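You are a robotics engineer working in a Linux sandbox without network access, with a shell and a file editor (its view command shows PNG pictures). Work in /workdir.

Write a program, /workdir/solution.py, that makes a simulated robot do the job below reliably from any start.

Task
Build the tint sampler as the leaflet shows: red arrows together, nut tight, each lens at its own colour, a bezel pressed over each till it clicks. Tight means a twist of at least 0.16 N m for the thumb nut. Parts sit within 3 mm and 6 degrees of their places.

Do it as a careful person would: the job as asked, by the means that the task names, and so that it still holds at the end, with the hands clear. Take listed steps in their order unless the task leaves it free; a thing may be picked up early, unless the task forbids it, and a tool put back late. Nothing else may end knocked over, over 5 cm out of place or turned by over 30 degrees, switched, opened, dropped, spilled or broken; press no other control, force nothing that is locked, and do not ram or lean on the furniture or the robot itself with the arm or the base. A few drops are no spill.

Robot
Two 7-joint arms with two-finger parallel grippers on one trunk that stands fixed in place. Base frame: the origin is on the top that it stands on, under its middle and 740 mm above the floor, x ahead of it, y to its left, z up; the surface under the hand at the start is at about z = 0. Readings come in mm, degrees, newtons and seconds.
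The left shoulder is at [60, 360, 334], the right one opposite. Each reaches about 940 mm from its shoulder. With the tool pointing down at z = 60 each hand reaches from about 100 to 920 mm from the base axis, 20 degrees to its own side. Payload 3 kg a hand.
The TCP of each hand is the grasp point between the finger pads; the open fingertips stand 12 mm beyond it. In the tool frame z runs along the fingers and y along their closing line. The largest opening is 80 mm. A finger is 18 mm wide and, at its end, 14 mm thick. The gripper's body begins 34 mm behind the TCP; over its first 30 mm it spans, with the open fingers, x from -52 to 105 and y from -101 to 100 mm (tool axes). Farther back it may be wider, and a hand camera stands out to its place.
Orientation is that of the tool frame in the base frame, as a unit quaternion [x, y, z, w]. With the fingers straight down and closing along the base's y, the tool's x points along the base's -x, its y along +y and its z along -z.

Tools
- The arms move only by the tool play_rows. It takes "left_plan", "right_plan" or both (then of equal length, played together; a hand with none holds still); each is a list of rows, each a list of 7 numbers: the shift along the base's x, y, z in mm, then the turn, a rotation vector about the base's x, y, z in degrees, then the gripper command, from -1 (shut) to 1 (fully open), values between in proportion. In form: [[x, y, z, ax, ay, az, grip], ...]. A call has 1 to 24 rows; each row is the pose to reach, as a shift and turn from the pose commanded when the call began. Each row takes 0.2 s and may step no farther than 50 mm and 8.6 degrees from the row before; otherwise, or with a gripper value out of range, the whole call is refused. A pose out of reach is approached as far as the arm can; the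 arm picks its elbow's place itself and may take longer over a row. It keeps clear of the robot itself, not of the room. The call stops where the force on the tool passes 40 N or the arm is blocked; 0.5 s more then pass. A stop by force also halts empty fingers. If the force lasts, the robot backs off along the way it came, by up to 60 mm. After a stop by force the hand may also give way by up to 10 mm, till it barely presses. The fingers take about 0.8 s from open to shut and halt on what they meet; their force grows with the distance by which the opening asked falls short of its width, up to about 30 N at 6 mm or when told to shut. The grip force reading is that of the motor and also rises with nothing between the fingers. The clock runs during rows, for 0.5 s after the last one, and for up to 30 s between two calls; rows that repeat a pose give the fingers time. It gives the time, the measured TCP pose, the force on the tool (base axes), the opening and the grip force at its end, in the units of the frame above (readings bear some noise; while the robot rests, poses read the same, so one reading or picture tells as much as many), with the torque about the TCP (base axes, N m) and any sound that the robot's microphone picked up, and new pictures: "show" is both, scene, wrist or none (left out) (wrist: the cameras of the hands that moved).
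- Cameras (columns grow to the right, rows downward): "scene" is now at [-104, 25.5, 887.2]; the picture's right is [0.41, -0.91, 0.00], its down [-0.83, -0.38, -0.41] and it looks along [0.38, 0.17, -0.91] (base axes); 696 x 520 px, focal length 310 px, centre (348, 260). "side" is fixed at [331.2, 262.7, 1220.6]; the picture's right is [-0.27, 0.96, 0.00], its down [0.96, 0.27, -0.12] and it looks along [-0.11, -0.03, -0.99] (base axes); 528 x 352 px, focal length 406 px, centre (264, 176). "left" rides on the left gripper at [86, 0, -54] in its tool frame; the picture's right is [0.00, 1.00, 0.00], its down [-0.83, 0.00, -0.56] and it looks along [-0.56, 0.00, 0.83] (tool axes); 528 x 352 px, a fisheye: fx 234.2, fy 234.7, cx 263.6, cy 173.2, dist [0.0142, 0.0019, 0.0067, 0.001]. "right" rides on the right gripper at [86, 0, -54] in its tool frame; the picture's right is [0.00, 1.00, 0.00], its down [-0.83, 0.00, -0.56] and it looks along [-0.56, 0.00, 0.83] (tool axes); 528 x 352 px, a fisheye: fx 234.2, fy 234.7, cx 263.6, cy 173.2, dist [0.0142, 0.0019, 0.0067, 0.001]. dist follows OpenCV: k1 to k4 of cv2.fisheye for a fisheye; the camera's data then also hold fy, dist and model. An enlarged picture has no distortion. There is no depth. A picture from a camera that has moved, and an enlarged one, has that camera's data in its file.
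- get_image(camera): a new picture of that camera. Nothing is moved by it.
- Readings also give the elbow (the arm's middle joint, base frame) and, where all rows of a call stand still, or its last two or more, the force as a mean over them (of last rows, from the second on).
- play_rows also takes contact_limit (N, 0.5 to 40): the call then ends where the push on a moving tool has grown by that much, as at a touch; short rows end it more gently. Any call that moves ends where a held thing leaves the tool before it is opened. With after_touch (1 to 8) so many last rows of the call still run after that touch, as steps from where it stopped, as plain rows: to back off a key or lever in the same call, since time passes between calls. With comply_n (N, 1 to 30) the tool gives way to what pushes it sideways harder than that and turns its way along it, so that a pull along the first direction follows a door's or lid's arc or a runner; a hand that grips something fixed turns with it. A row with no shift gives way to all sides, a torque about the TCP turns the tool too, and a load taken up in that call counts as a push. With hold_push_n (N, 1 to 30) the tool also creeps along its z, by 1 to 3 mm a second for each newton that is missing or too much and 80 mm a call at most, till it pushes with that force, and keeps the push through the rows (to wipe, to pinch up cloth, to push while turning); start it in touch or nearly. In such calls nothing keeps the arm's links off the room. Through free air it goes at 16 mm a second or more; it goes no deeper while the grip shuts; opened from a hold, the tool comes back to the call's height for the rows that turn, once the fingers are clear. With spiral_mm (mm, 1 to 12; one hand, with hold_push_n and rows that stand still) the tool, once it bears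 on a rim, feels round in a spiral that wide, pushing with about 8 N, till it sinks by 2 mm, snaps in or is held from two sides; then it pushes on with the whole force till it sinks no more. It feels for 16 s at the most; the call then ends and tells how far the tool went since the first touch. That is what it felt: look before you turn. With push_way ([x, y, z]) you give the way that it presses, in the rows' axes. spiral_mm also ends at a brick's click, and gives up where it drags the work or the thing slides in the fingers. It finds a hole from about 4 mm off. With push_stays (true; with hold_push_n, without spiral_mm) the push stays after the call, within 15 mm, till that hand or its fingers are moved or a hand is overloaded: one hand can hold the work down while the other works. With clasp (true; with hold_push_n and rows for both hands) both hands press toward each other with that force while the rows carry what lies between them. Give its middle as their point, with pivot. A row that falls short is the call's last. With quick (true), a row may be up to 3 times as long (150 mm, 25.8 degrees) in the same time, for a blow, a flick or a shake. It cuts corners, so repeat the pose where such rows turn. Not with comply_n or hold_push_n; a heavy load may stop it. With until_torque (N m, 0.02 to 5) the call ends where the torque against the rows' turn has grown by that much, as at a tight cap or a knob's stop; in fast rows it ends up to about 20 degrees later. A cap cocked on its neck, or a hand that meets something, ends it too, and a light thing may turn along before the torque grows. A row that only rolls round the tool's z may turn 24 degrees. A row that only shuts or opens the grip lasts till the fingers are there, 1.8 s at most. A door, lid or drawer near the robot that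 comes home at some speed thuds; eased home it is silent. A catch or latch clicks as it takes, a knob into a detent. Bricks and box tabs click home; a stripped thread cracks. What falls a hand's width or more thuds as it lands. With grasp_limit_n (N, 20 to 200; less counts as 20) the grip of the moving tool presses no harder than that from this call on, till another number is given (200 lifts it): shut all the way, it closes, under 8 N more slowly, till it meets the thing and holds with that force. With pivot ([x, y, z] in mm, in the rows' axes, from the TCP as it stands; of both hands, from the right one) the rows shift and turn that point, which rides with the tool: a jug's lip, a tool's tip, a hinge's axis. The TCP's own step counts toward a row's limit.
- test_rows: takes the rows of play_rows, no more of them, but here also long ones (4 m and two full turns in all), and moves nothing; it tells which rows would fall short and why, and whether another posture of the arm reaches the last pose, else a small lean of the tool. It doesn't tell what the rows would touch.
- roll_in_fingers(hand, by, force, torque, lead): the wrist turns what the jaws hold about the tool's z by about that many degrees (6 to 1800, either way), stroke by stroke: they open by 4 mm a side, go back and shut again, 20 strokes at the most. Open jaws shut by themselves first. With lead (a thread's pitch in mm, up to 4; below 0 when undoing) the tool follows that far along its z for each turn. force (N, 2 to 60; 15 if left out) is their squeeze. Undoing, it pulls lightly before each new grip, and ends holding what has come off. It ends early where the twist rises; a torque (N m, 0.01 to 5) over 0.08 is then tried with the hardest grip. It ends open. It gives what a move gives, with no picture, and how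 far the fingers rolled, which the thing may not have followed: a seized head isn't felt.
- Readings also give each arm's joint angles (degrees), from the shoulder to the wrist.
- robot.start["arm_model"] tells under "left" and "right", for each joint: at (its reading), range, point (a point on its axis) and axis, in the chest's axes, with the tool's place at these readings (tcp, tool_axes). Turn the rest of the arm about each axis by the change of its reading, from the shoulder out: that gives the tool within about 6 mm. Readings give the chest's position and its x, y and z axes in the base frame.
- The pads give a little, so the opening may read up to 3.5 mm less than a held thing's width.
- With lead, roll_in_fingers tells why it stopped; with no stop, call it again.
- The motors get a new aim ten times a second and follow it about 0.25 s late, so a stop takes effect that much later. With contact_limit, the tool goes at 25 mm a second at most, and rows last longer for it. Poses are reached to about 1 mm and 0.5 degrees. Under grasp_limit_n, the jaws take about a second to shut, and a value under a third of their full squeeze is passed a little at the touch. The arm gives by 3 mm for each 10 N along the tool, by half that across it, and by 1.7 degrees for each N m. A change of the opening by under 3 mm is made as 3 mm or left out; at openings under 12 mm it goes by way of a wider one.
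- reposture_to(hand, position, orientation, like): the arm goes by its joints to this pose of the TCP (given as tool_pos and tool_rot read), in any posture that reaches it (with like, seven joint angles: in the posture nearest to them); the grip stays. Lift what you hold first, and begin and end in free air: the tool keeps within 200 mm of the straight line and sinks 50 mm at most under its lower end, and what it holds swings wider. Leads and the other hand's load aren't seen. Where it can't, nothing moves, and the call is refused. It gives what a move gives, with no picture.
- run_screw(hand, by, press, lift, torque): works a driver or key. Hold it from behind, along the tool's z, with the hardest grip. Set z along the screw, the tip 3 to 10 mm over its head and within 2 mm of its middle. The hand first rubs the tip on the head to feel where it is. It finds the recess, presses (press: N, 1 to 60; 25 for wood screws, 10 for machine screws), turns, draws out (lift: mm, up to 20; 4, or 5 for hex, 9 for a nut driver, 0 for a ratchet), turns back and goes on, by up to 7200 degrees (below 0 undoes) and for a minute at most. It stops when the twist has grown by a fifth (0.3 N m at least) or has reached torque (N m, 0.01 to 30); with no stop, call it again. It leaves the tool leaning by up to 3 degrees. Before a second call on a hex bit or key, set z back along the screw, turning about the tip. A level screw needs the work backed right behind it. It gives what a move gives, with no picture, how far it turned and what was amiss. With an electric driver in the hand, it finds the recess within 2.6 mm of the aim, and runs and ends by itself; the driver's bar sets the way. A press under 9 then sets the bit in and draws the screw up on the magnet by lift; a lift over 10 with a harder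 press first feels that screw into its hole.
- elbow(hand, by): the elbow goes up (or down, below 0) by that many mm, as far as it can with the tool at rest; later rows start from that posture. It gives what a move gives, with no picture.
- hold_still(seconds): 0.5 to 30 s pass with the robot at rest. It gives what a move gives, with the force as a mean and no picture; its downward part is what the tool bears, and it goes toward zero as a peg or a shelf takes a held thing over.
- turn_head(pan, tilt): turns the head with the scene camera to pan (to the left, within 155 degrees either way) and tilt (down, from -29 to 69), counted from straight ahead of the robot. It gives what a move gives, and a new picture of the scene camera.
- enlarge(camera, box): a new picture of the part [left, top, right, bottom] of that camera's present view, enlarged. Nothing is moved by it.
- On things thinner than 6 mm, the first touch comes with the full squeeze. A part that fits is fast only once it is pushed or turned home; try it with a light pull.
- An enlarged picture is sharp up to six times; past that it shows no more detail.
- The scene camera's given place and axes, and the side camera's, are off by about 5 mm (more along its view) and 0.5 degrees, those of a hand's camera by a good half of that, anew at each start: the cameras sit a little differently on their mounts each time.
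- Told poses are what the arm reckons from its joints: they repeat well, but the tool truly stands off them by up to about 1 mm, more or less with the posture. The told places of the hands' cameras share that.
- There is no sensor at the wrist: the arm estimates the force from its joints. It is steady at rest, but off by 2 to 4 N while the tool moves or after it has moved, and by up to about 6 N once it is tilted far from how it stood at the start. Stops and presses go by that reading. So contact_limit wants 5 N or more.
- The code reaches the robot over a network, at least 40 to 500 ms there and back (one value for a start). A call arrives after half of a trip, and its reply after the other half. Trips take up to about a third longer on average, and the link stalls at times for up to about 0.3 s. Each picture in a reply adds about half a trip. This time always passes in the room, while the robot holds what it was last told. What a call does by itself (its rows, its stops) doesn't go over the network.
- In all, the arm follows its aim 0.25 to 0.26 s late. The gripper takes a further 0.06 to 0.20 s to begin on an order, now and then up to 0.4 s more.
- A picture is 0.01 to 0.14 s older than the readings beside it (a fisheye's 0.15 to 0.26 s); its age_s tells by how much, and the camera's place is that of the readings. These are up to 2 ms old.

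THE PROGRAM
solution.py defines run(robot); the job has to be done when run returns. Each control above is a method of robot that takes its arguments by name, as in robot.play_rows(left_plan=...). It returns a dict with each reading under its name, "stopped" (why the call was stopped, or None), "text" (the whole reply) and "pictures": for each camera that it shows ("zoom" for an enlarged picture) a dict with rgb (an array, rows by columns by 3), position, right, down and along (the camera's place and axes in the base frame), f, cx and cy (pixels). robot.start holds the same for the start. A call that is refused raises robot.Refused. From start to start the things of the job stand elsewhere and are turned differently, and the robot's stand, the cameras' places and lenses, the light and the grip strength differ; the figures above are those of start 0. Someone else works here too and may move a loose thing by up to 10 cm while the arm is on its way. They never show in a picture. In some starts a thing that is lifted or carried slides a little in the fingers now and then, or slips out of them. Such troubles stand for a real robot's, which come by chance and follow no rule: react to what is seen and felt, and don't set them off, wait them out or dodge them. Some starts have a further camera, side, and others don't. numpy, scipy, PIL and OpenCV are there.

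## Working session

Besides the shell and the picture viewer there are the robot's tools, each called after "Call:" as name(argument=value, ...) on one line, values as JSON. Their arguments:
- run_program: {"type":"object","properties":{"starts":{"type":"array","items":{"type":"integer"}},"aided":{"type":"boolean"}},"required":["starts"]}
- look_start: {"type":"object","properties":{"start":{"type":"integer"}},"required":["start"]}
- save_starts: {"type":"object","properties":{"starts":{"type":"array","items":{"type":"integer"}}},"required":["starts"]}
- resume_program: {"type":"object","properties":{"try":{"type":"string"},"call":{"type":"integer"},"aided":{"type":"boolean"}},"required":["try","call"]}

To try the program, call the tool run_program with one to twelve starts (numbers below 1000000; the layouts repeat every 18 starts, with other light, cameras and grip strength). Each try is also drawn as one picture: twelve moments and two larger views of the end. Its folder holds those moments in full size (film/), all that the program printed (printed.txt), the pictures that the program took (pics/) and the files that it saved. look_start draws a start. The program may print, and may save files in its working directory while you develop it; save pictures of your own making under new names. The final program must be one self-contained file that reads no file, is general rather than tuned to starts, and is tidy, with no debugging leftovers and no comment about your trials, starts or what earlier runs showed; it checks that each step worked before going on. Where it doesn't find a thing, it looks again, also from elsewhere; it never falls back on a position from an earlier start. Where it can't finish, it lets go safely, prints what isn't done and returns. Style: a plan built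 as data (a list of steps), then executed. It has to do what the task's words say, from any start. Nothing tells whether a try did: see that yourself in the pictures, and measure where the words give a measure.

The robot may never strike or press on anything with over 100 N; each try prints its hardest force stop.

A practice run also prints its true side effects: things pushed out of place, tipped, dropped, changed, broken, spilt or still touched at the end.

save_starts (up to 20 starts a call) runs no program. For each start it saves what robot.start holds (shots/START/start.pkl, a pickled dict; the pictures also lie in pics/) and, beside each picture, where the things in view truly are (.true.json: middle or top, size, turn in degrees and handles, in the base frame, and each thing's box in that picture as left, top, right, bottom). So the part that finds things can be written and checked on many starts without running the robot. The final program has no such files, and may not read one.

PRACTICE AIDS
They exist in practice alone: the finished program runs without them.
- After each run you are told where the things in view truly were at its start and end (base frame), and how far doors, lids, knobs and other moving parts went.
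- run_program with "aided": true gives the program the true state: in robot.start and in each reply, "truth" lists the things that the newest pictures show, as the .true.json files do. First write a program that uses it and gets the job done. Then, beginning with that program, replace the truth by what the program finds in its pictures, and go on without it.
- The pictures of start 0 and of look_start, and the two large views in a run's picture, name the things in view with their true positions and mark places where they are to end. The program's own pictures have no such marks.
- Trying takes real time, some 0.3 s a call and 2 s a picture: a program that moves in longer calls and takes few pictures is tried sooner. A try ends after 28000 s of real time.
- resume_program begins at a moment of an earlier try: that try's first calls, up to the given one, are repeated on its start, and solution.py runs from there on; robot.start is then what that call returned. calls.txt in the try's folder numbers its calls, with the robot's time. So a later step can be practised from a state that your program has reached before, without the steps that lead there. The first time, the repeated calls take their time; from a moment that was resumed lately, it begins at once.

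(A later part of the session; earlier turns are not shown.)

```bash
cd /workdir; cat src/a_head.py src/b_view.py src/c_parts.py
```

```text
"""Builds the tint sampler: wheel on the foot, thumb nut tight, eight lenses, eight bezels.

Lengths are in mm and angles in degrees, in the base frame unless a name says otherwise.
"""
import re
from collections import namedtuple
from contextlib import suppress
from itertools import islice

import cv2
import numpy as np
from scipy.ndimage import distance_transform_edt, gaussian_filter1d, map_coordinates, maximum_filter
from scipy.optimize import linear_sum_assignment
from scipy.spatial.transform import Rotation

# ---------------------------------------------------------------- poses

UP = np.array([0.0, 0.0, 1.0])


def turn(vector):
    """The rotation matrix of a rotation vector."""
    return Rotation.from_rotvec(np.array(vector, float), degrees=True).as_matrix()


def turn_of(matrix):
    return Rotation.from_matrix(matrix).as_rotvec(degrees=True)


def heading(degrees):
    """Level unit vectors at these angles from the x axis."""
    a = np.radians(degrees)
    return np.stack([np.cos(a), np.sin(a), np.zeros_like(a)], -1)


def bearing(vector):
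    return np.degrees(np.arctan2(vector[..., 1], vector[..., 0]))


def wrap(degrees):
    return (degrees + 180.0) % 360.0 - 180.0


def apart(a, b=(0.0, 0.0)):
    """The level distance between points."""
    return np.linalg.norm(np.asarray(a)[..., :2] - np.asarray(b)[..., :2], axis=-1)


class Pose:
    """A frame: its origin p and its axes as the columns of R."""

    def __init__(self, p, R=np.eye(3)):
        self.p, self.R = np.array(p, float), np.array(R, float)

    def __matmul__(self, other):
        return Pose(self(other.p), self.R @ other.R)

    def __call__(self, points):
        return np.asarray(points, float) @ self.R.T + self.p

    def inverse(self):
        return Pose(-self.p @ self.R, self.R.T)

    def shifted(self, by):
        return Pose(self.p + by, self.R)

    def turned(self, by, about=None):
        about = self.p if about is None else about
        return Pose(about + turn(by) @ (self.p - about), turn(by) @ self.R)

    @property
    def yaw(self):
        return float(bearing(self.R[:, 0]))

    @property
    def tilt(self):
        return float(np.degrees(np.arccos(np.clip(self.R[2, 2], -1, 1))))


def level(p, yaw=0.0):
    return Pose(p, turn(yaw * UP))


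def tool_axes(yaws, lean=0.0):
    """The tool with its fingers down and its camera looking along a heading; it leans toward the camera."""
    return turn(np.multiply.outer(yaws, UP)) @ turn([0, -lean, 0]) @ np.diag([-1.0, 1.0, -1.0])


def unit(vectors):
    return vectors / (np.linalg.norm(vectors, axis=-1, keepdims=True) + 1e-12)


def dot(a, b):
    return (a * b).sum(-1, keepdims=True)


def grid(*axes):
    """Every combination of the values, one to a row."""
    return np.stack(np.meshgrid(*axes, indexing="ij"), -1).reshape(-1, len(axes)).astype(float)


# ---------------------------------------------------------------- pictures

Outline = namedtuple("Outline", "points tangents")
Fit = namedtuple("Fit", "pose support")


def circle(x, y, z, radius, step=2.0):
    angles = np.linspace(0, 360, int(np.clip(2 * np.pi * radius / step, 24, 180)), endpoint=False)
    return Outline([x, y, z] + radius * heading(angles), heading(angles + 90))


def line(start, end, count=20):
    return Outline(np.linspace(start, end, count), np.tile(unit(np.subtract(end, start)), (count, 1)))


def joined(outlines):
    return Outline(*(np.vstack(arrays) for arrays in zip(*outlines)))


def in_sight(outline, eye, tubes):
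    """The part of an outline that tubes along z (x, y, inner and outer radius, foot, top) don't hide."""
    points = outline.points
    rays, seen = unit(eye - points), np.ones(len(points), bool)
    across = rays[:, :2]
    for x, y, inner, outer, *ends in tubes:
        start = points[:, :2] - [x, y]
        enter, leave = np.sort([(z - points[:, 2]) / (rays[:, 2] + 1e-9) for z in ends], 0)
        enter = np.maximum(enter, 0.35)
        nearest = np.clip(-(start * across).sum(1) / ((across ** 2).sum(1) + 1e-9), enter, leave)
        radii = [np.linalg.norm(start + across * way[:, None], axis=1) for way in (enter, leave, nearest)]
        seen &= (leave < enter) | (np.max(radii, 0) < inner) | (np.min(radii, 0) > outer)
    return Outline(points[seen], outline.tangents[seen])


def thin_edges(rgb, blur):
    """Edges one pixel wide, as complex numbers of doubled angle whose size nears 1 on a clear edge."""
    smooth = cv2.GaussianBlur(rgb, (0, 0), blur)
    slope = (cv2.Sobel(smooth, cv2.CV_32F, 1, 0) + 1j * cv2.Sobel(smooth, cv2.CV_32F, 0, 1)) * blur / 8
    doubled = (slope ** 2).sum(2)
    gradient = 100 * np.sqrt(doubled)
    ridge = cv2.Canny(gradient.real.astype(np.int16), gradient.imag.astype(np.int16), 50, 70, L2gradient=True) > 0
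    return ridge * doubled / (np.abs(doubled) + (0.04 * (smooth.mean(2) + 16)) ** 2)


def widened(edges, width):
    """Thin edges spread out to this many pixels."""
    real, imaginary = (cv2.GaussianBlur(part.astype(np.float32), (0, 0), width) for part in (edges.real, edges.imag))
    field = (real + 1j * imaginary) * width * np.sqrt(2 * np.pi)
    return field / np.maximum(1, np.abs(field))


def told_camera(picture):
    axes = np.column_stack([picture["right"], picture["down"], picture["along"]])
    return Pose(picture["position"], Rotation.from_matrix(axes).as_matrix())


class View:
    """A picture with its camera, and a mask of the pixels that are worth looking at."""

    def __init__(self, picture, camera):
        self.rgb = np.asarray(picture["rgb"], np.float32)
        self.camera = camera
        self.focal = np.array([picture["f"], picture.get("fy", picture["f"])])
        self.centre = np.array([picture["cx"], picture["cy"]])
        self.fisheye = picture.get("dist")
        self.size = np.array(self.rgb.shape[1::-1])
        self.open = np.ones(self.rgb.shape[:2], np.uint8)
        if self.fisheye is not None:
            rows, columns = np.indices(self.open.shape)
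            self.open[np.hypot(columns - self.centre[0], rows - self.centre[1]) > 1.08 * self.focal[0]] = 0

    def project(self, points):
        local = (np.asarray(points, float) - self.camera.p) @ self.camera.R
        if self.fisheye is None:
            return local[..., :2] / np.maximum(local[..., 2:], 1.0) * self.focal + self.centre
        off = np.linalg.norm(local[..., :2], axis=-1, keepdims=True) + 1e-9
        angle = np.arctan2(off, local[..., 2:])
        bent = angle * np.polyval([*self.fisheye[::-1], 1.0], angle ** 2)
        return local[..., :2] / off * bent * self.focal + self.centre

    def scale(self, points):
        """Pixels for each mm at these points."""
        return self.focal[0] / np.linalg.norm(np.asarray(points) - self.camera.p, axis=-1)

    def hide(self, points):
        """Masks the convex body with these corners."""
        hull = cv2.convexHull(np.clip(self.project(points), -8000, 8000).astype(np.int32))
        cv2.fillConvexPoly(self.open, hull, 0)

    def shows(self, pixels):
        inside = ((pixels > 3) & (pixels < self.size - 3)).all(-1)
        at = np.clip(pixels, 0, self.size - 1).astype(int)
        return inside & (self.open[at[..., 1], at[..., 0]] > 0)

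    def sample(self, pixels):
        at = [pixels[..., 1] - 0.5, pixels[..., 0] - 0.5]
        return np.stack([map_coordinates(self.rgb[..., k], at, order=1, mode="nearest") for k in range(3)], -1)

    def colours(self, points):
        """The colours at those of the points that are in the picture."""
        pixels = self.project(points)
        return self.sample(pixels[self.shows(pixels)])

    def trace(self, outline, pose):
        """An outline in the picture: its pixels and their normals."""
        pixels = self.project(pose(outline.points))
        along = unit(self.project(pose(outline.points + 0.1 * outline.tangents)) - pixels)
        return pixels, along[:, ::-1] * [1, -1]

    def edges(self, pixels, normals, reach):
        """The clearest edge within reach (pixels) across each point: its pixel and its contrast."""
        steps = np.arange(-np.ceil(reach.max()) - 3, np.ceil(reach.max()) + 3.1, 0.5)
        across = pixels[:, None] + steps[:, None] * normals[:, None]
        along = normals[:, None, ::-1] * [1, -1]
        profiles = np.mean([self.sample(across + k * along) for k in (-2.4, -1.2, 0, 1.2, 2.4)], 0)
        slope = np.linalg.norm(gaussian_filter1d(profiles, 2.0, axis=1, order=1, mode="nearest"), axis=2)
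        before, here, after = slope[:, :-2], slope[:, 1:-1], slope[:, 2:]
        off = steps[1:-1] / reach[:, None]
        merit = here * (here >= before) * (here > after) * (np.abs(off) <= 1) * (1 - 0.6 * off ** 2)
        rows, best = np.arange(len(pixels)), merit.argmax(1)
        before, here, after = before[rows, best], here[rows, best], after[rows, best]
        shift = steps[1:-1][best] + 0.25 * (before - after) / np.minimum(before - 2 * here + after, -1e-9)
        found = merit[rows, best] > 0
        return pixels + (shift * found)[:, None] * normals, found * here / (profiles[rows, best + 1].mean(1) + 16)

    def refine(self, outline, guess, spread, change):
        """Moves a pose, from a first change of the guess, till its outline lies on the picture's edges."""
        def moved(change):
            return guess @ Pose(change[:3], turn(change[3:]))

        stiffness = np.diag(1 / np.square(spread))
        for reach in (0.8, 0.6, 0.4):
            pixels, normals = self.trace(outline, moved(change))
            width = np.maximum(reach * self.scale(moved(change)(outline.points)), 1.5)
            seen = self.shows(pixels + normals * width[:, None]) & self.shows(pixels - normals * width[:, None])
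            if seen.sum() < 20:
                return Fit(guess, 0.0)
            points, normals, width = outline.points[seen], normals[seen], width[seen]
            edges, contrast = self.edges(pixels[seen], normals, width)
            trust = np.clip((contrast - 0.006) / 0.02, 0, 1)

            def misses(change):
                return ((self.project(moved(change)(points)) - edges) * normals).sum(1)

            slopes = np.column_stack([(misses(change + 0.01 * e) - misses(change)) / 0.01 for e in np.eye(6)])
            for _ in range(4):
                miss = misses(change)
                weight = 0.25 * trust / (1 + (miss / (0.5 * width)) ** 2) ** 2
                change = change - np.linalg.solve(slopes.T @ (slopes * weight[:, None]) + stiffness,
                                                  slopes.T @ (miss * weight) + stiffness @ change)
        return Fit(moved(change), float(np.mean((trust > 0.2) & (np.abs(misses(change)) < 0.6 * width))))

    def locate(self, shape, guess, spread):
        """Fits a shape to the picture; the support is the share of its visible outline that lies on edges.

        spread holds the expected errors of the guess: three shifts and three turns in its own axes.
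        """
        outline = in_sight(shape.outline, guess.inverse()(self.camera.p), shape.tubes)
        pixels, normals = self.trace(outline, guess)
        seen = np.flatnonzero(self.shows(pixels))
        if len(seen) < 20:
            return Fit(guess, 0.0)
        seen = seen[::1 + len(seen) // 200]
        facing = (normals[seen, 0] - 1j * normals[seen, 1]) ** 2
        scale = np.median(self.scale(guess(outline.points[seen])))
        edges = thin_edges(self.rgb, np.clip(0.35 * scale, 1.0, 1.8)) * self.open
        lever = np.repeat([1.0, np.degrees(1 / shape.radius)], 3)
        random = np.random.default_rng(0)
        changes = random.normal(size=(2400, 6)) * spread
        for tolerance in (1.2, 0.6, 0.3):
            turns = guess.R @ turn(changes[:, 3:])
            pixels = self.project(outline.points[seen] @ turns.transpose(0, 2, 1) + guess(changes[:, None, :3]))
            at = np.clip(pixels, 0, self.size - 1).astype(int)
            field = widened(edges, max(0.8, tolerance * scale))
            scores = (field[at[..., 1], at[..., 0]] * facing).real.mean(1) - 0.004 * ((changes / spread) ** 2).sum(1)
            best = changes[np.argsort(-scores)[:40]]
            jitter = np.minimum(0.5 * np.asarray(spread), 0.6 * tolerance * lever)
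            changes = np.repeat(best, 20, 0) + random.normal(size=(800, 6)) * jitter
        return max((self.refine(outline, guess, spread, change) for change in best[:12:4]), key=lambda fit: fit.support)


# ---------------------------------------------------------------- the parts
# Each part's frame stands in the middle of its underside; the x axis points at the red arrow.

FOOT_RADIUS, FOOT_TOP, STUD_TOP, PITCH = 125.7, 22.0, 58.0, 1.25
WHEEL_RADIUS, PLATE, WINDOW, RIM_TOP, HUB_RADIUS, HUB_TOP = 112.8, 4.0, 17.57, 7.5, 16.5, 24.0
RIM_RADIUS = 22.9
NUT_RADIUS, NUT_HEIGHT, WAIST, COLLAR, BORE = 14.9, 15.0, 6.2, 8.0, 4.3
LENS_RADIUS, LENS_EDGE, CHAMFER, PEG_TOP = 20.0, 4.5, 1.2, 20.0
BEZEL_RADIUS, BEZEL_HOLE, BEZEL_WALL, BEZEL_TOP, SKIRT, LIP = 26.5, 17.4, 8.25, 9.0, 23.9, 5.7
POCKET_ANGLES = 22.5 + 45.0 * np.arange(8)
POCKETS = 80.0 * heading(POCKET_ANGLES) + PLATE * UP
DOTS = 32.0 * heading(POCKET_ANGLES) + PLATE * UP

LEAFLET_DEPTH, LEAFLET_WIDTH, LEAFLET_HEIGHT = 151.0, 422.0, 264.0

# The lenses' own colours, in the leaflet's order, and the share of the ground that shows through each.
TINTS = {"yellow": (77, 63, 0), "orange": (95, 30, 0), "brown": (79, 52, 33), "grey": (58, 58, 58),
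         "pink": (82, 29, 49), "purple": (49, 15, 86), "blue": (6, 31, 95), "green": (18, 93, 33)}
CLEARNESS = np.array([0.36 * (colour in ("brown", "grey")) for colour in TINTS])

SMALL = ("nut", "lens", "bezel")

# The room that each kind takes up, as posts round its axis: radius and top.
BULK = {
    "foot": [(FOOT_RADIUS, FOOT_TOP), (10.0, STUD_TOP)],
    "wheel": [(WHEEL_RADIUS, RIM_TOP), (HUB_RADIUS, HUB_TOP)],
    "nut": [(NUT_RADIUS, NUT_HEIGHT)],
    "lens": [(LENS_RADIUS, LENS_EDGE + 1.5)],
    "bezel": [(BEZEL_RADIUS, BEZEL_TOP)],
    "peg": [(34.0, 8.0), (10.0, PEG_TOP)],
}

Shape = namedtuple("Shape", "outline tubes radius height")


def wheel_shape(covered=(), nut=False):
    """The wheel, with bezels on the covered pockets."""
    edges = [circle(*dot, 7.68) for dot in DOTS] + [circle(0, 0, z, WHEEL_RADIUS, 4.0) for z in (0.0, PLATE)]
    tubes = [(0, 0, -1, HUB_RADIUS, PLATE, HUB_TOP + NUT_HEIGHT * nut), (0, 0, 104, WHEEL_RADIUS, 0.0, PLATE)]
    for index, (x, y, _) in enumerate(POCKETS):
        if index in covered:
            tubes.append((x, y, -1, BEZEL_RADIUS, PLATE, PLATE + BEZEL_WALL))
            edges += [circle(x, y, PLATE + BEZEL_WALL, BEZEL_RADIUS), circle(x, y, PLATE + BEZEL_TOP, BEZEL_HOLE)]
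        else:
            tubes += [(x, y, WINDOW, RIM_RADIUS, 0.0, PLATE), (x, y, 20.5, RIM_RADIUS, PLATE, RIM_TOP)]
            edges += [circle(x, y, z, WINDOW) for z in (0.0, PLATE)] + [circle(x, y, RIM_TOP, RIM_RADIUS, 3.0)]
    return Shape(joined(edges), tubes, WHEEL_RADIUS, PLATE)


def round_shape(corners, tubes, step=1.0):
    """A turned part, from the radius and height of each edge and its tubes (inner and outer radius, foot, top)."""
    edges = [circle(0, 0, z, radius, step) for radius, z in corners]
    return Shape(joined(edges), [(0, 0, *tube) for tube in tubes], *max(corners))


SHAPES = {
    "foot": round_shape([(FOOT_RADIUS, 0), (FOOT_RADIUS, FOOT_TOP)], [(-1, FOOT_RADIUS, 0, FOOT_TOP)], 4.0),
    "wheel": wheel_shape(),
    "nut": round_shape([(BORE, 0), (COLLAR, 0), (NUT_RADIUS, WAIST), (NUT_RADIUS, NUT_HEIGHT), (BORE, NUT_HEIGHT)],
                       [(BORE, COLLAR, 0, WAIST), (BORE, NUT_RADIUS, WAIST, NUT_HEIGHT)]),
    "lens": round_shape([(LENS_RADIUS, 0), (LENS_RADIUS, LENS_EDGE)], [(-1, LENS_RADIUS, 0, LENS_EDGE)]),
    "bezel": round_shape([(SKIRT, 0), (BEZEL_RADIUS, 0), (BEZEL_RADIUS, BEZEL_WALL), (BEZEL_HOLE, BEZEL_TOP), (BEZEL_HOLE, LIP)],
                         [(SKIRT, BEZEL_RADIUS, 0, LIP), (BEZEL_HOLE, BEZEL_RADIUS, LIP, BEZEL_WALL)]),
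}


def middle(shape, pose):
    return pose(shape.height / 2 * UP)


def overturned(shape, pose):
    return pose @ Pose(shape.height * UP, turn([180, 0, 0]))


def underside(shape, pose):
    """The height of a part's lowest point."""
    return pose(shape.outline.points)[:, 2].min()


def visible(shape, pose, view):
    return in_sight(shape.outline, pose.inverse()(view.camera.p), shape.tubes)


def leaflet_border(margin):
    """Points round the sloping leaflet, this far outside its edge; its frame lies in the middle of its lower edge."""
    slope = np.array([LEAFLET_DEPTH, 0.0, LEAFLET_HEIGHT])
    low, high, side = -margin * unit(slope), slope + margin * unit(slope), np.array([0, LEAFLET_WIDTH / 2 + margin, 0])
    corners = [low - side, low + side, high + side, high - side]
    return np.vstack([np.linspace(corners[k - 1], corners[k], 12) for k in range(4)])


def envelope(pose, radius, height):
    """Points round the foot and the top of a cylinder."""
    ring = radius * heading(np.arange(0, 360, 30))
    return pose(np.vstack([ring, ring + height * UP]))


class Thing:
    """A part of the sampler, or a peg of the lens tray. Its pose is None till it has been seen."""

    def __init__(self, kind, colour=None, pose=None):
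        self.kind, self.colour, self.pose = kind, colour, pose
        self.name = f"{colour} {kind}" if colour else kind
        self.seat = None  # its pose in the wheel's frame, once it is fitted
        self.rest = None  # the place of the mat on which it last lay flat
        self.rough = False  # seen by the head's camera alone

    @property
    def posts(self):
        hulls = [(radius, envelope(self.pose, radius, top)) for radius, top in BULK[self.kind]]
        return [(*hull.mean(0)[:2], radius, hull[:, 2].max()) for radius, hull in hulls]
```

```bash
cd /workdir; cat src/d_find.py src/e_arm.py
```

```text
# ---------------------------------------------------------------- finding things

def flat(*heights):
    return [level(height * UP) for height in heights]


def resting(kind, floors, tilts):
    """The poses over x = y = 0 in which a part lies on these floors with these tilts, to every side."""
    shape, poses = SHAPES[kind], []
    for floor, tilt, yaw in grid(floors, tilts, range(0, 45, 5) if kind == "wheel" else [0]):
        for way in range(0, 360, 30 if tilt % 180 else 360):
            pose = level([0, 0, 0], yaw + way).turned(tilt * heading(way + 90))
            poses.append(pose.shifted(floor * UP - [*middle(shape, pose)[:2], underside(shape, pose)]))
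    return poses


def slant(pose):
    """How far a part is from lying level, either side up."""
    return min(pose.tilt, 180 - pose.tilt)


def matches(view, shape, lies, centre, reach):
    """Where a shape matches the edges within reach of a point: Fits, the best first.

    lies are the poses, at x = y = 0, in which it may lie. The search runs in the picture as it would look from above.
    """
    tops = [middle(shape, lie)[2] + shape.height / 2 for lie in lies]
    centre, eye = np.array([*centre[:2], np.mean(tops)]), view.camera.p
    step = min(3.0, shape.radius / 20)
    half = int((reach + 1.4 * shape.radius) / step)
    offsets = step * np.arange(-half, half + 1)
    pixels = view.project(centre + grid(offsets, offsets, [0])).reshape(len(offsets), -1, 2)
    zoom = step * view.scale(centre)
    smooth = cv2.GaussianBlur(view.rgb, (0, 0), 0.35 * zoom)
    from_above = cv2.remap(smooth, (pixels - 0.5).astype(np.float32), None, cv2.INTER_LINEAR)
    field = widened(thin_edges(from_above, max(1.0, 0.7 / zoom)) * view.shows(pixels), 1.2)

    def flattened(points):
        return (eye + (points - eye) * (centre[2] - eye[2]) / (points[:, 2:] - eye[2]) - centre)[:, :2] / step

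    found = []
    for lie, top in zip(lies, tops):
        growth = (centre[2] - eye[2]) / (top - eye[2])
        pose = lie.shifted((eye + (centre - eye) / growth) * [1, 1, 0])
        outline = visible(shape, pose, view)
        points = flattened(pose(outline.points))
        along = unit(flattened(pose(outline.points + 0.1 * outline.tangents)) - points)
        size = int(np.abs(points).max()) + 1
        pattern = np.zeros((2 * size + 1, 2 * size + 1), complex)
        np.add.at(pattern, tuple(np.round(points).astype(int).T + size), (along[:, 0] - 1j * along[:, 1]) ** 2)
        scores = sum(cv2.filter2D(part(field).astype(np.float32), -1, part(pattern), borderType=cv2.BORDER_CONSTANT)
                     for part in (np.real, np.imag)) / len(points)
        for row, column in np.argwhere((scores == maximum_filter(scores, 15)) & (scores > 0.3)):
            shift = np.array([offsets[row], offsets[column], 0.0])
            if np.abs(shift).max() <= reach:
                found.append(Fit(pose.shifted(shift / growth), float(scores[row, column])))
    return sorted(found, key=lambda fit: -fit.support)


def find_leaflet(view):
    """The leaflet is the sloping sheet that is whiter than all that lies round it."""
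    white = cv2.GaussianBlur(view.rgb.min(2), (0, 0), 1.5) / np.percentile(view.rgb.min(2), 95)

    def whiteness(points):
        at = np.clip(view.project(points), 0, view.size - 1).astype(int)
        return white[at[..., 1], at[..., 0]]

    best = np.array([500.0, 0.0, 0.0])
    for reach, step in (([250, 650, 30], [14, 14, 5]), ([15, 15, 5], [3, 3, 1])):
        tries = best + grid(*(np.arange(-r, r + 1, s) for r, s in zip(reach, step)))
        axes, places = turn(tries[:, 2:] * UP).transpose(0, 2, 1), tries[:, None] * [1, 1, 0]
        inside, outside = (whiteness(leaflet_border(margin) @ axes + places) for margin in (-9, 9))
        scores = np.clip(inside - outside, -0.4, 0.4).mean(1)
        best = tries[scores.argmax()]
    return Fit(level(best * [1, 1, 0], best[2]), float(scores.max() / 0.4))


def redness(colours):
    return (colours[..., 0] - colours[..., 1:].max(-1)) / (colours.sum(-1) + 30)


def ring_colour(view, pose, radii, height):
    """The median colour on rings round a part's axis; NaN if they are out of sight."""
    colours = view.colours(pose(np.vstack([circle(0, 0, height, radius).points for radius in radii])))
    return np.median(colours, 0) if len(colours) else np.full(3, np.nan)


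def credible(view, kind, pose):
    """The nut is red but for the collar on its underside. Other parts, seen edge-on, could be any straight edges."""
    facing = unit(view.camera.p - pose.p) @ pose.R[:, 2]
    if kind != "nut":
        return abs(facing) > 0.42
    rings = joined(circle(0, 0, NUT_HEIGHT - 2, radius) for radius in (7.0, 9.5, 12.0))
    red = redness(view.colours(pose(rings.points))) > 0.16
    return red.sum() > (0.88 if facing > 0.3 else 0.5) * len(red)


def facing_arrow(view, kind, pose):
    """The pose of the foot or the wheel, turned so that its x axis points at the red arrow; None if none shows."""
    radius, height, step = (118.0, FOOT_TOP, 0.25) if kind == "foot" else (103.5, PLATE, 45.0)
    angles = np.arange(0.0, 360.0, step)
    patch = grid([radius - 2.5, radius, radius + 2.5], np.arange(-3.0, 3.1), [height])
    pixels = view.project(pose(patch @ turn(angles[:, None] * UP).transpose(0, 2, 1)))
    red = (redness(view.sample(pixels)) * view.shows(pixels)).mean(1)
    return pose @ level([0, 0, 0], angles[red.argmax()]) if red.max() > np.median(red) + 0.07 else None


def unlikeness(colours):
    """How far colours are from the tints, whatever their brightness."""
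    return np.nan_to_num(((unit(colours) - unit(np.array(list(TINTS.values())))) ** 2).sum(-1))


def tint_misfits(view, lens):
    """How badly the lens at a pose suits each tint, allowing for the ground that is seen beside it."""
    rings = np.multiply.outer([LENS_RADIUS - 4, LENS_RADIUS + 4], heading(np.arange(0, 360, 10))) + LENS_EDGE * UP
    pixels = view.project(lens(rings))
    inside, ground = view.sample(pixels[:, view.shows(pixels).all(0)])
    return dict(zip(TINTS, unlikeness(np.median(inside - CLEARNESS[:, None, None] * ground, 1))))


def read_dots(view, wheel):
    """For each colour, the number of the pocket that has its dot."""
    eye, colours = wheel.inverse()(view.camera.p), []
    for centre in DOTS:
        seen = view.colours(wheel(in_sight(circle(*centre, 6.0), eye, SHAPES["wheel"].tubes).points))
        colours.append(np.median(seen, 0) if len(seen) else np.full(3, np.nan))
    if np.isnan(colours).any(1).sum() > 1:
        return None
    return dict(zip(TINTS, linear_sum_assignment(unlikeness(np.array(colours)[:, None]).T)[1]))


def lens_at_pocket(view, pocket):
    """How a lens lies at a pocket, flat in it or with one side on the rim; None if neither suits the view."""
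    shape = SHAPES["lens"]
    seated = view.locate(shape, pocket.shifted(0.4 * UP), np.array([0.35, 0.35, 0.4, 0.2, 0.2, 0.01]))
    perches = [pocket.shifted(3.6 * heading(way) + 2.1 * UP).turned(8.5 * heading(way - 90)) for way in range(0, 360, 45)]
    perched = max((view.locate(shape, perch, np.array([1, 1, 0.3, 2, 2, 0.01])) for perch in perches),
                  key=lambda fit: fit.support)
    best = perched if perched.support > seated.support + 0.045 and perched.pose.tilt > 4 else seated
    return best.pose if best.support > 0.62 else None


def shows_chamfer(view, lens):
    """Only the flat underside of a lens is chamfered. Seen from close by, that makes a second edge along the rim."""
    depths = np.arange(0.0, 7.0, 0.1)
    arc = heading(bearing(lens.inverse()(view.camera.p)) + np.arange(-55, 55, 0.5))
    shades = view.sample(view.project(lens(np.multiply.outer(LENS_RADIUS - depths, arc) + LENS_EDGE * UP))).sum(-1)
    slopes = np.median(gaussian_filter1d(shades, 2.5, axis=0, order=1), 1)
    face = slopes[depths > 2.05]
    edge = np.interp(CHAMFER, depths, slopes) - np.median(face[:15])
    return abs(edge) > 4.0 * (face - gaussian_filter1d(face, 8)).std()


# How each kind is looked for from afar: the ways that it lies at first, the further tilts that it may have after
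# a fall, and the least support that counts. A kind may be mistaken for one after it, but not the other way round.
FROM_AFAR = {
    "foot": (flat(0), [], 0.5),
    "wheel": (resting("wheel", [0], [0]), [12], 0.45),
    "nut": (flat(0), [90, 180], 0.5),
    "bezel": (resting("bezel", [0], [0, 25]), [45, 65, 90, 135, 160, 180], 0.58),
    "lens": (flat(0) + resting("lens", [-13], [40]), [20, 65], 0.52),
}
Sighting = namedtuple("Sighting", "kind pose support rough misfits", defaults=(False, {}))


def sightings(view, kind, centre, reach, rough=False, fallen=True):
    """All that looks like a thing of this kind within reach of a point, and lies about as high as that.

    The red of an arrow or of the nut leaves no doubt, and adds to the support.
    """
    shape, (lies, tilts, least) = SHAPES[kind], FROM_AFAR[kind]
    height = max(centre[2], PEG_TOP * (kind == "lens"))
    lies = [lie.shifted(height * UP) for lie in lies] + resting(kind, [centre[2]], tilts * fallen)
    fits = [Fit(pose, support - 0.002 * slant(pose) * (kind != "nut"))
            for pose, support in matches(view, shape, lies, centre, reach)]
    found, seen = [], []
    for pose, support in sorted(fits, key=lambda fit: -fit.support):
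        if support < least or any(apart(pose.p, other) < 0.6 * shape.radius for other in seen) \
                or not credible(view, kind, pose):
            continue
        seen.append(pose.p)
        if kind in ("foot", "wheel"):
            pose = facing_arrow(view, kind, view.locate(shape, pose, np.array([3, 3, 0.5, 0.05, 0.05, 3])).pose)
        if pose:
            support += 0.2 * (kind in ("foot", "wheel", "nut"))
            misfits = tint_misfits(view, pose) if kind == "lens" else {}
            found.append(Sighting(kind, level([*middle(shape, pose)[:2], height], pose.yaw), support, rough, misfits))
    return found


def explained_by(found, other):
    """Whether the sighting of a small part shows only what another sighting shows."""
    distance = apart(found.pose.p, other.pose.p)
    if other.kind in SMALL:
        return found.kind in SMALL and distance < 40
    return found.kind in SMALL and distance < SHAPES[other.kind].radius and found.pose.p[2] < FOOT_TOP


def ways_to_lie(thing):
    """The ways that a thing may lie, in groups from the likeliest on, each with the spread of its guesses."""
    kind, yaw = thing.kind, thing.pose.yaw
    if kind == "foot":
        yield [level([0, 0, 0], yaw)], [2, 2, 0.7, 0.1, 0.1, 0.01]
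    elif kind == "wheel":
        yield [level(z * UP, yaw + off) for z, off in grid([0, FOOT_TOP], [-4, 0, 4])], [2, 2, 1, 0.1, 0.1, 2]
        yield resting(kind, [0, 12], [0, 5, 10, 15, 20]), [3, 3, 4, 2.5, 2.5, 2]
    else:
        heights, floors = np.arange(0, 60 if kind == "nut" else 40, 4), [0, 13, 26]
        yield flat(*heights), [1.5, 1.5, 2, 0.1, 0.1, 0.1]
        yield flat(*heights), [2, 2, 3, 5, 5, 0.1]
        yield resting(kind, floors, [17, 35, 55, 75]), [2.5, 2.5, 4, 6, 6, 0.1]
        if kind != "lens":
            yield resting(kind, heights, [180]), [2, 2, 3, 5, 5, 0.1]
            yield resting(kind, floors, [90, 115, 140, 160]), [2.5, 2.5, 4, 6, 6, 0.1]


def pinpoint(view, thing, reach, may_lie):
    """Exactly how a thing lies, from a close view of the place where it is expected; None if it isn't there."""
    shape, best = SHAPES[thing.kind], Fit(None, 0.55)
    for lies, spread in ways_to_lie(thing):
        found = (guess for guess, _ in matches(view, shape, lies, thing.pose.p, reach) if may_lie(view, thing, guess))
        for guess in islice(found, 3):
            fit = view.locate(shape, guess, np.array(spread))
            if fit.support > best.support + 0.02 and may_lie(view, thing, fit.pose):
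                best = fit
        if best.support > (0.9 if thing.kind in SMALL else 0.65):
            break
    if best.pose and thing.kind in ("foot", "wheel"):
        return facing_arrow(view, thing.kind, best.pose) or best.pose
    return best.pose


def bare_places(view, mat):
    """Places where the table shows nothing but the mat's colour, and how far that holds round each."""
    step, xs, ys = 10.0, np.arange(0.0, 700.0, 10.0), np.arange(-800.0, 800.0, 10.0)
    places = grid(xs, ys, [0])
    pixels = view.project(places)
    bare = (np.linalg.norm(unit(view.sample(pixels)) - unit(mat), axis=1) < 0.15) & view.shows(pixels)
    room = step * distance_transform_edt(np.pad(bare.reshape(len(xs), -1), 1))[1:-1, 1:-1]
    return places, room.ravel()


# ---------------------------------------------------------------- the arms

TIP = 11.5  # from the grasp point to the fingertips
FULL_OPENING = 80.0
HOVER = 90.0  # the height of the grasp point from which a hand goes straight down
ROW_SHIFT, ROW_TURN, ROW_ROLL, ROWS = 40.0, 8.0, 23.0, 24
ROW_DESCENT = 7.0  # slow enough for a stop by force to come in time
STRETCHED, FOLDED = 35.0, 172.0  # the elbow's readings at which the arm is nearly straight and nearly shut


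def hover(lean):
    """A tool that leans back needs more room under it."""
    return HOVER - 0.8 * min(lean, 0)


def spin(axis, degrees):
    """Rotation matrices about one axis by each of the angles."""
    cross = np.cross(np.eye(3), axis)
    a = np.radians(degrees)[:, None, None]
    return np.eye(3) + np.sin(a) * cross + (1 - np.cos(a)) * (cross @ cross)


def angle_between(a, b):
    return np.arccos(np.clip(unit(a) @ unit(b), -1, 1))


class Chain:
    """An arm's kinematics, for many postures at once.

    The wrist sits to one side of the tool's axis. Its swing round that axis, which is 0 with the wrist
    between the tool and the shoulder, picks one of the postures that reach a pose.
    """

    def __init__(self, model, chest):
        self.zero, self.range = np.array(model["at"]), np.array(model["range"])
        self.range[3] = STRETCHED, FOLDED
        self.points = chest(model["point"])
        self.axes = unit(np.array(model["axis"]) @ chest.R.T)
        self.tool = chest @ Pose(model["tcp"], Rotation.from_matrix(np.transpose(model["tool_axes"])).as_matrix())
        self.shoulder, _, upper_end, elbow, wrist = self.points[:5]
        down = self.tool.R[:, 2]
        self.drop = (self.tool.p - wrist) @ down
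        aside = self.tool.p - wrist - self.drop * down
        self.offset = np.linalg.norm(aside)
        self.bones = np.linalg.norm([elbow - self.shoulder, wrist - elbow], axis=1)
        hinge = np.cross(upper_end - self.shoulder, elbow - upper_end)
        senses = np.array([UP, hinge, upper_end - self.shoulder, hinge, wrist - elbow, np.cross(aside, down), down])
        self.directions = np.vstack([self.axes * np.sign(dot(self.axes, senses)), self.tool.R[:, 0]])
        self.bends = angle_between(self.directions[2], elbow - self.shoulder), \
            angle_between(self.directions[4], wrist - elbow)

    def forward(self, postures):
        """The joints' points and directions, and the tool's place and axes."""
        R, p = np.tile(np.eye(3), (len(postures), 1, 1)), np.zeros((len(postures), 3))
        points, directions = [], []
        for point, axis, direction, change in zip(self.points, self.axes, self.directions, (postures - self.zero).T):
            points.append(R @ point + p)
            directions.append(R @ direction)
            R = R @ spin(axis, change)
            p = points[-1] - R @ point
        return np.stack(points, 1), np.stack(directions, 1), R @ self.tool.p + p, R @ self.tool.R

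    def solve(self, places, yaws, swings=0.0, flips=1.0, lean=0.0):
        """The postures that point the tool down, or at a lean, at these places; NaN where there is none.

        A flip of -1 gives the same place of the elbow with the shoulder turned the other way round.
        """
        places, yaws, swings = np.broadcast_arrays(np.atleast_2d(places), np.c_[yaws], np.c_[swings])
        tool = tool_axes(yaws[:, 0], lean)
        down = tool[:, :, 2]
        flange = places - self.drop * down - self.shoulder
        across = (heading(bearing(flange) + swings[:, 0] + 90)[:, None] @ tool_axes(yaws[:, 0]) @ tool.transpose(0, 2, 1))[:, 0]
        span = flange - self.offset * np.cross(down, across)
        length, along = np.linalg.norm(span, axis=1, keepdims=True), unit(span)
        upper, lower = self.bones
        with np.errstate(invalid="ignore", divide="ignore"):
            rise = np.arccos((upper ** 2 + length ** 2 - lower ** 2) / (2 * upper * length)) + self.bends[0]
            fall = np.arccos((lower ** 2 + length ** 2 - upper ** 2) / (2 * lower * length)) + self.bends[1]
            side = unit(across - dot(across, along) * along)
            out = dot(along, across) / np.tan(fall) / dot(side, across)
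            top = np.cross(along, side)
            elbow = out * side + np.sqrt(1 - out ** 2) * top * np.sign(top[:, 2:])
        upper_arm, hinge = np.cos(rise) * along + np.sin(rise) * elbow, np.cross(elbow, along)
        pitch = unit(np.cross(UP, upper_arm))
        wanted = [pitch * np.sign(dot(pitch, hinge)) * np.c_[flips], upper_arm, hinge,
                  np.cos(fall) * along - np.sin(fall) * elbow, across, down, tool[:, :, 0]]
        R, changes = np.tile(np.eye(3), (len(places), 1, 1)), []
        for axis, direction, want in zip(self.axes, self.directions[1:], wanted):
            have = R @ direction
            changes.append(np.degrees(np.arctan2(dot(R @ axis, np.cross(have, want)), dot(have, want)))[:, 0])
            R = R @ spin(axis, changes[-1])
        middle = self.range.mean(1)
        return middle + wrap(self.zero + np.transpose(changes) - middle)

    def slack(self, postures):
        """How far the tightest joint is from its end; joints that turn far in a short move count for less.

        With the elbow out to one side, the forearm meets the shoulder before the elbow is shut.
        """
        above, below = postures - self.range[:, 0], self.range[:, 1] - postures
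        below[:, 3] = 2 * (below[:, 3] - 7.5 * np.sin(np.radians(postures[:, 2])) ** 4)
        return np.nan_to_num(np.minimum(above, below) / [5, 2, 5, 1, 2, 1, 2], nan=-90.0).min(1)
```

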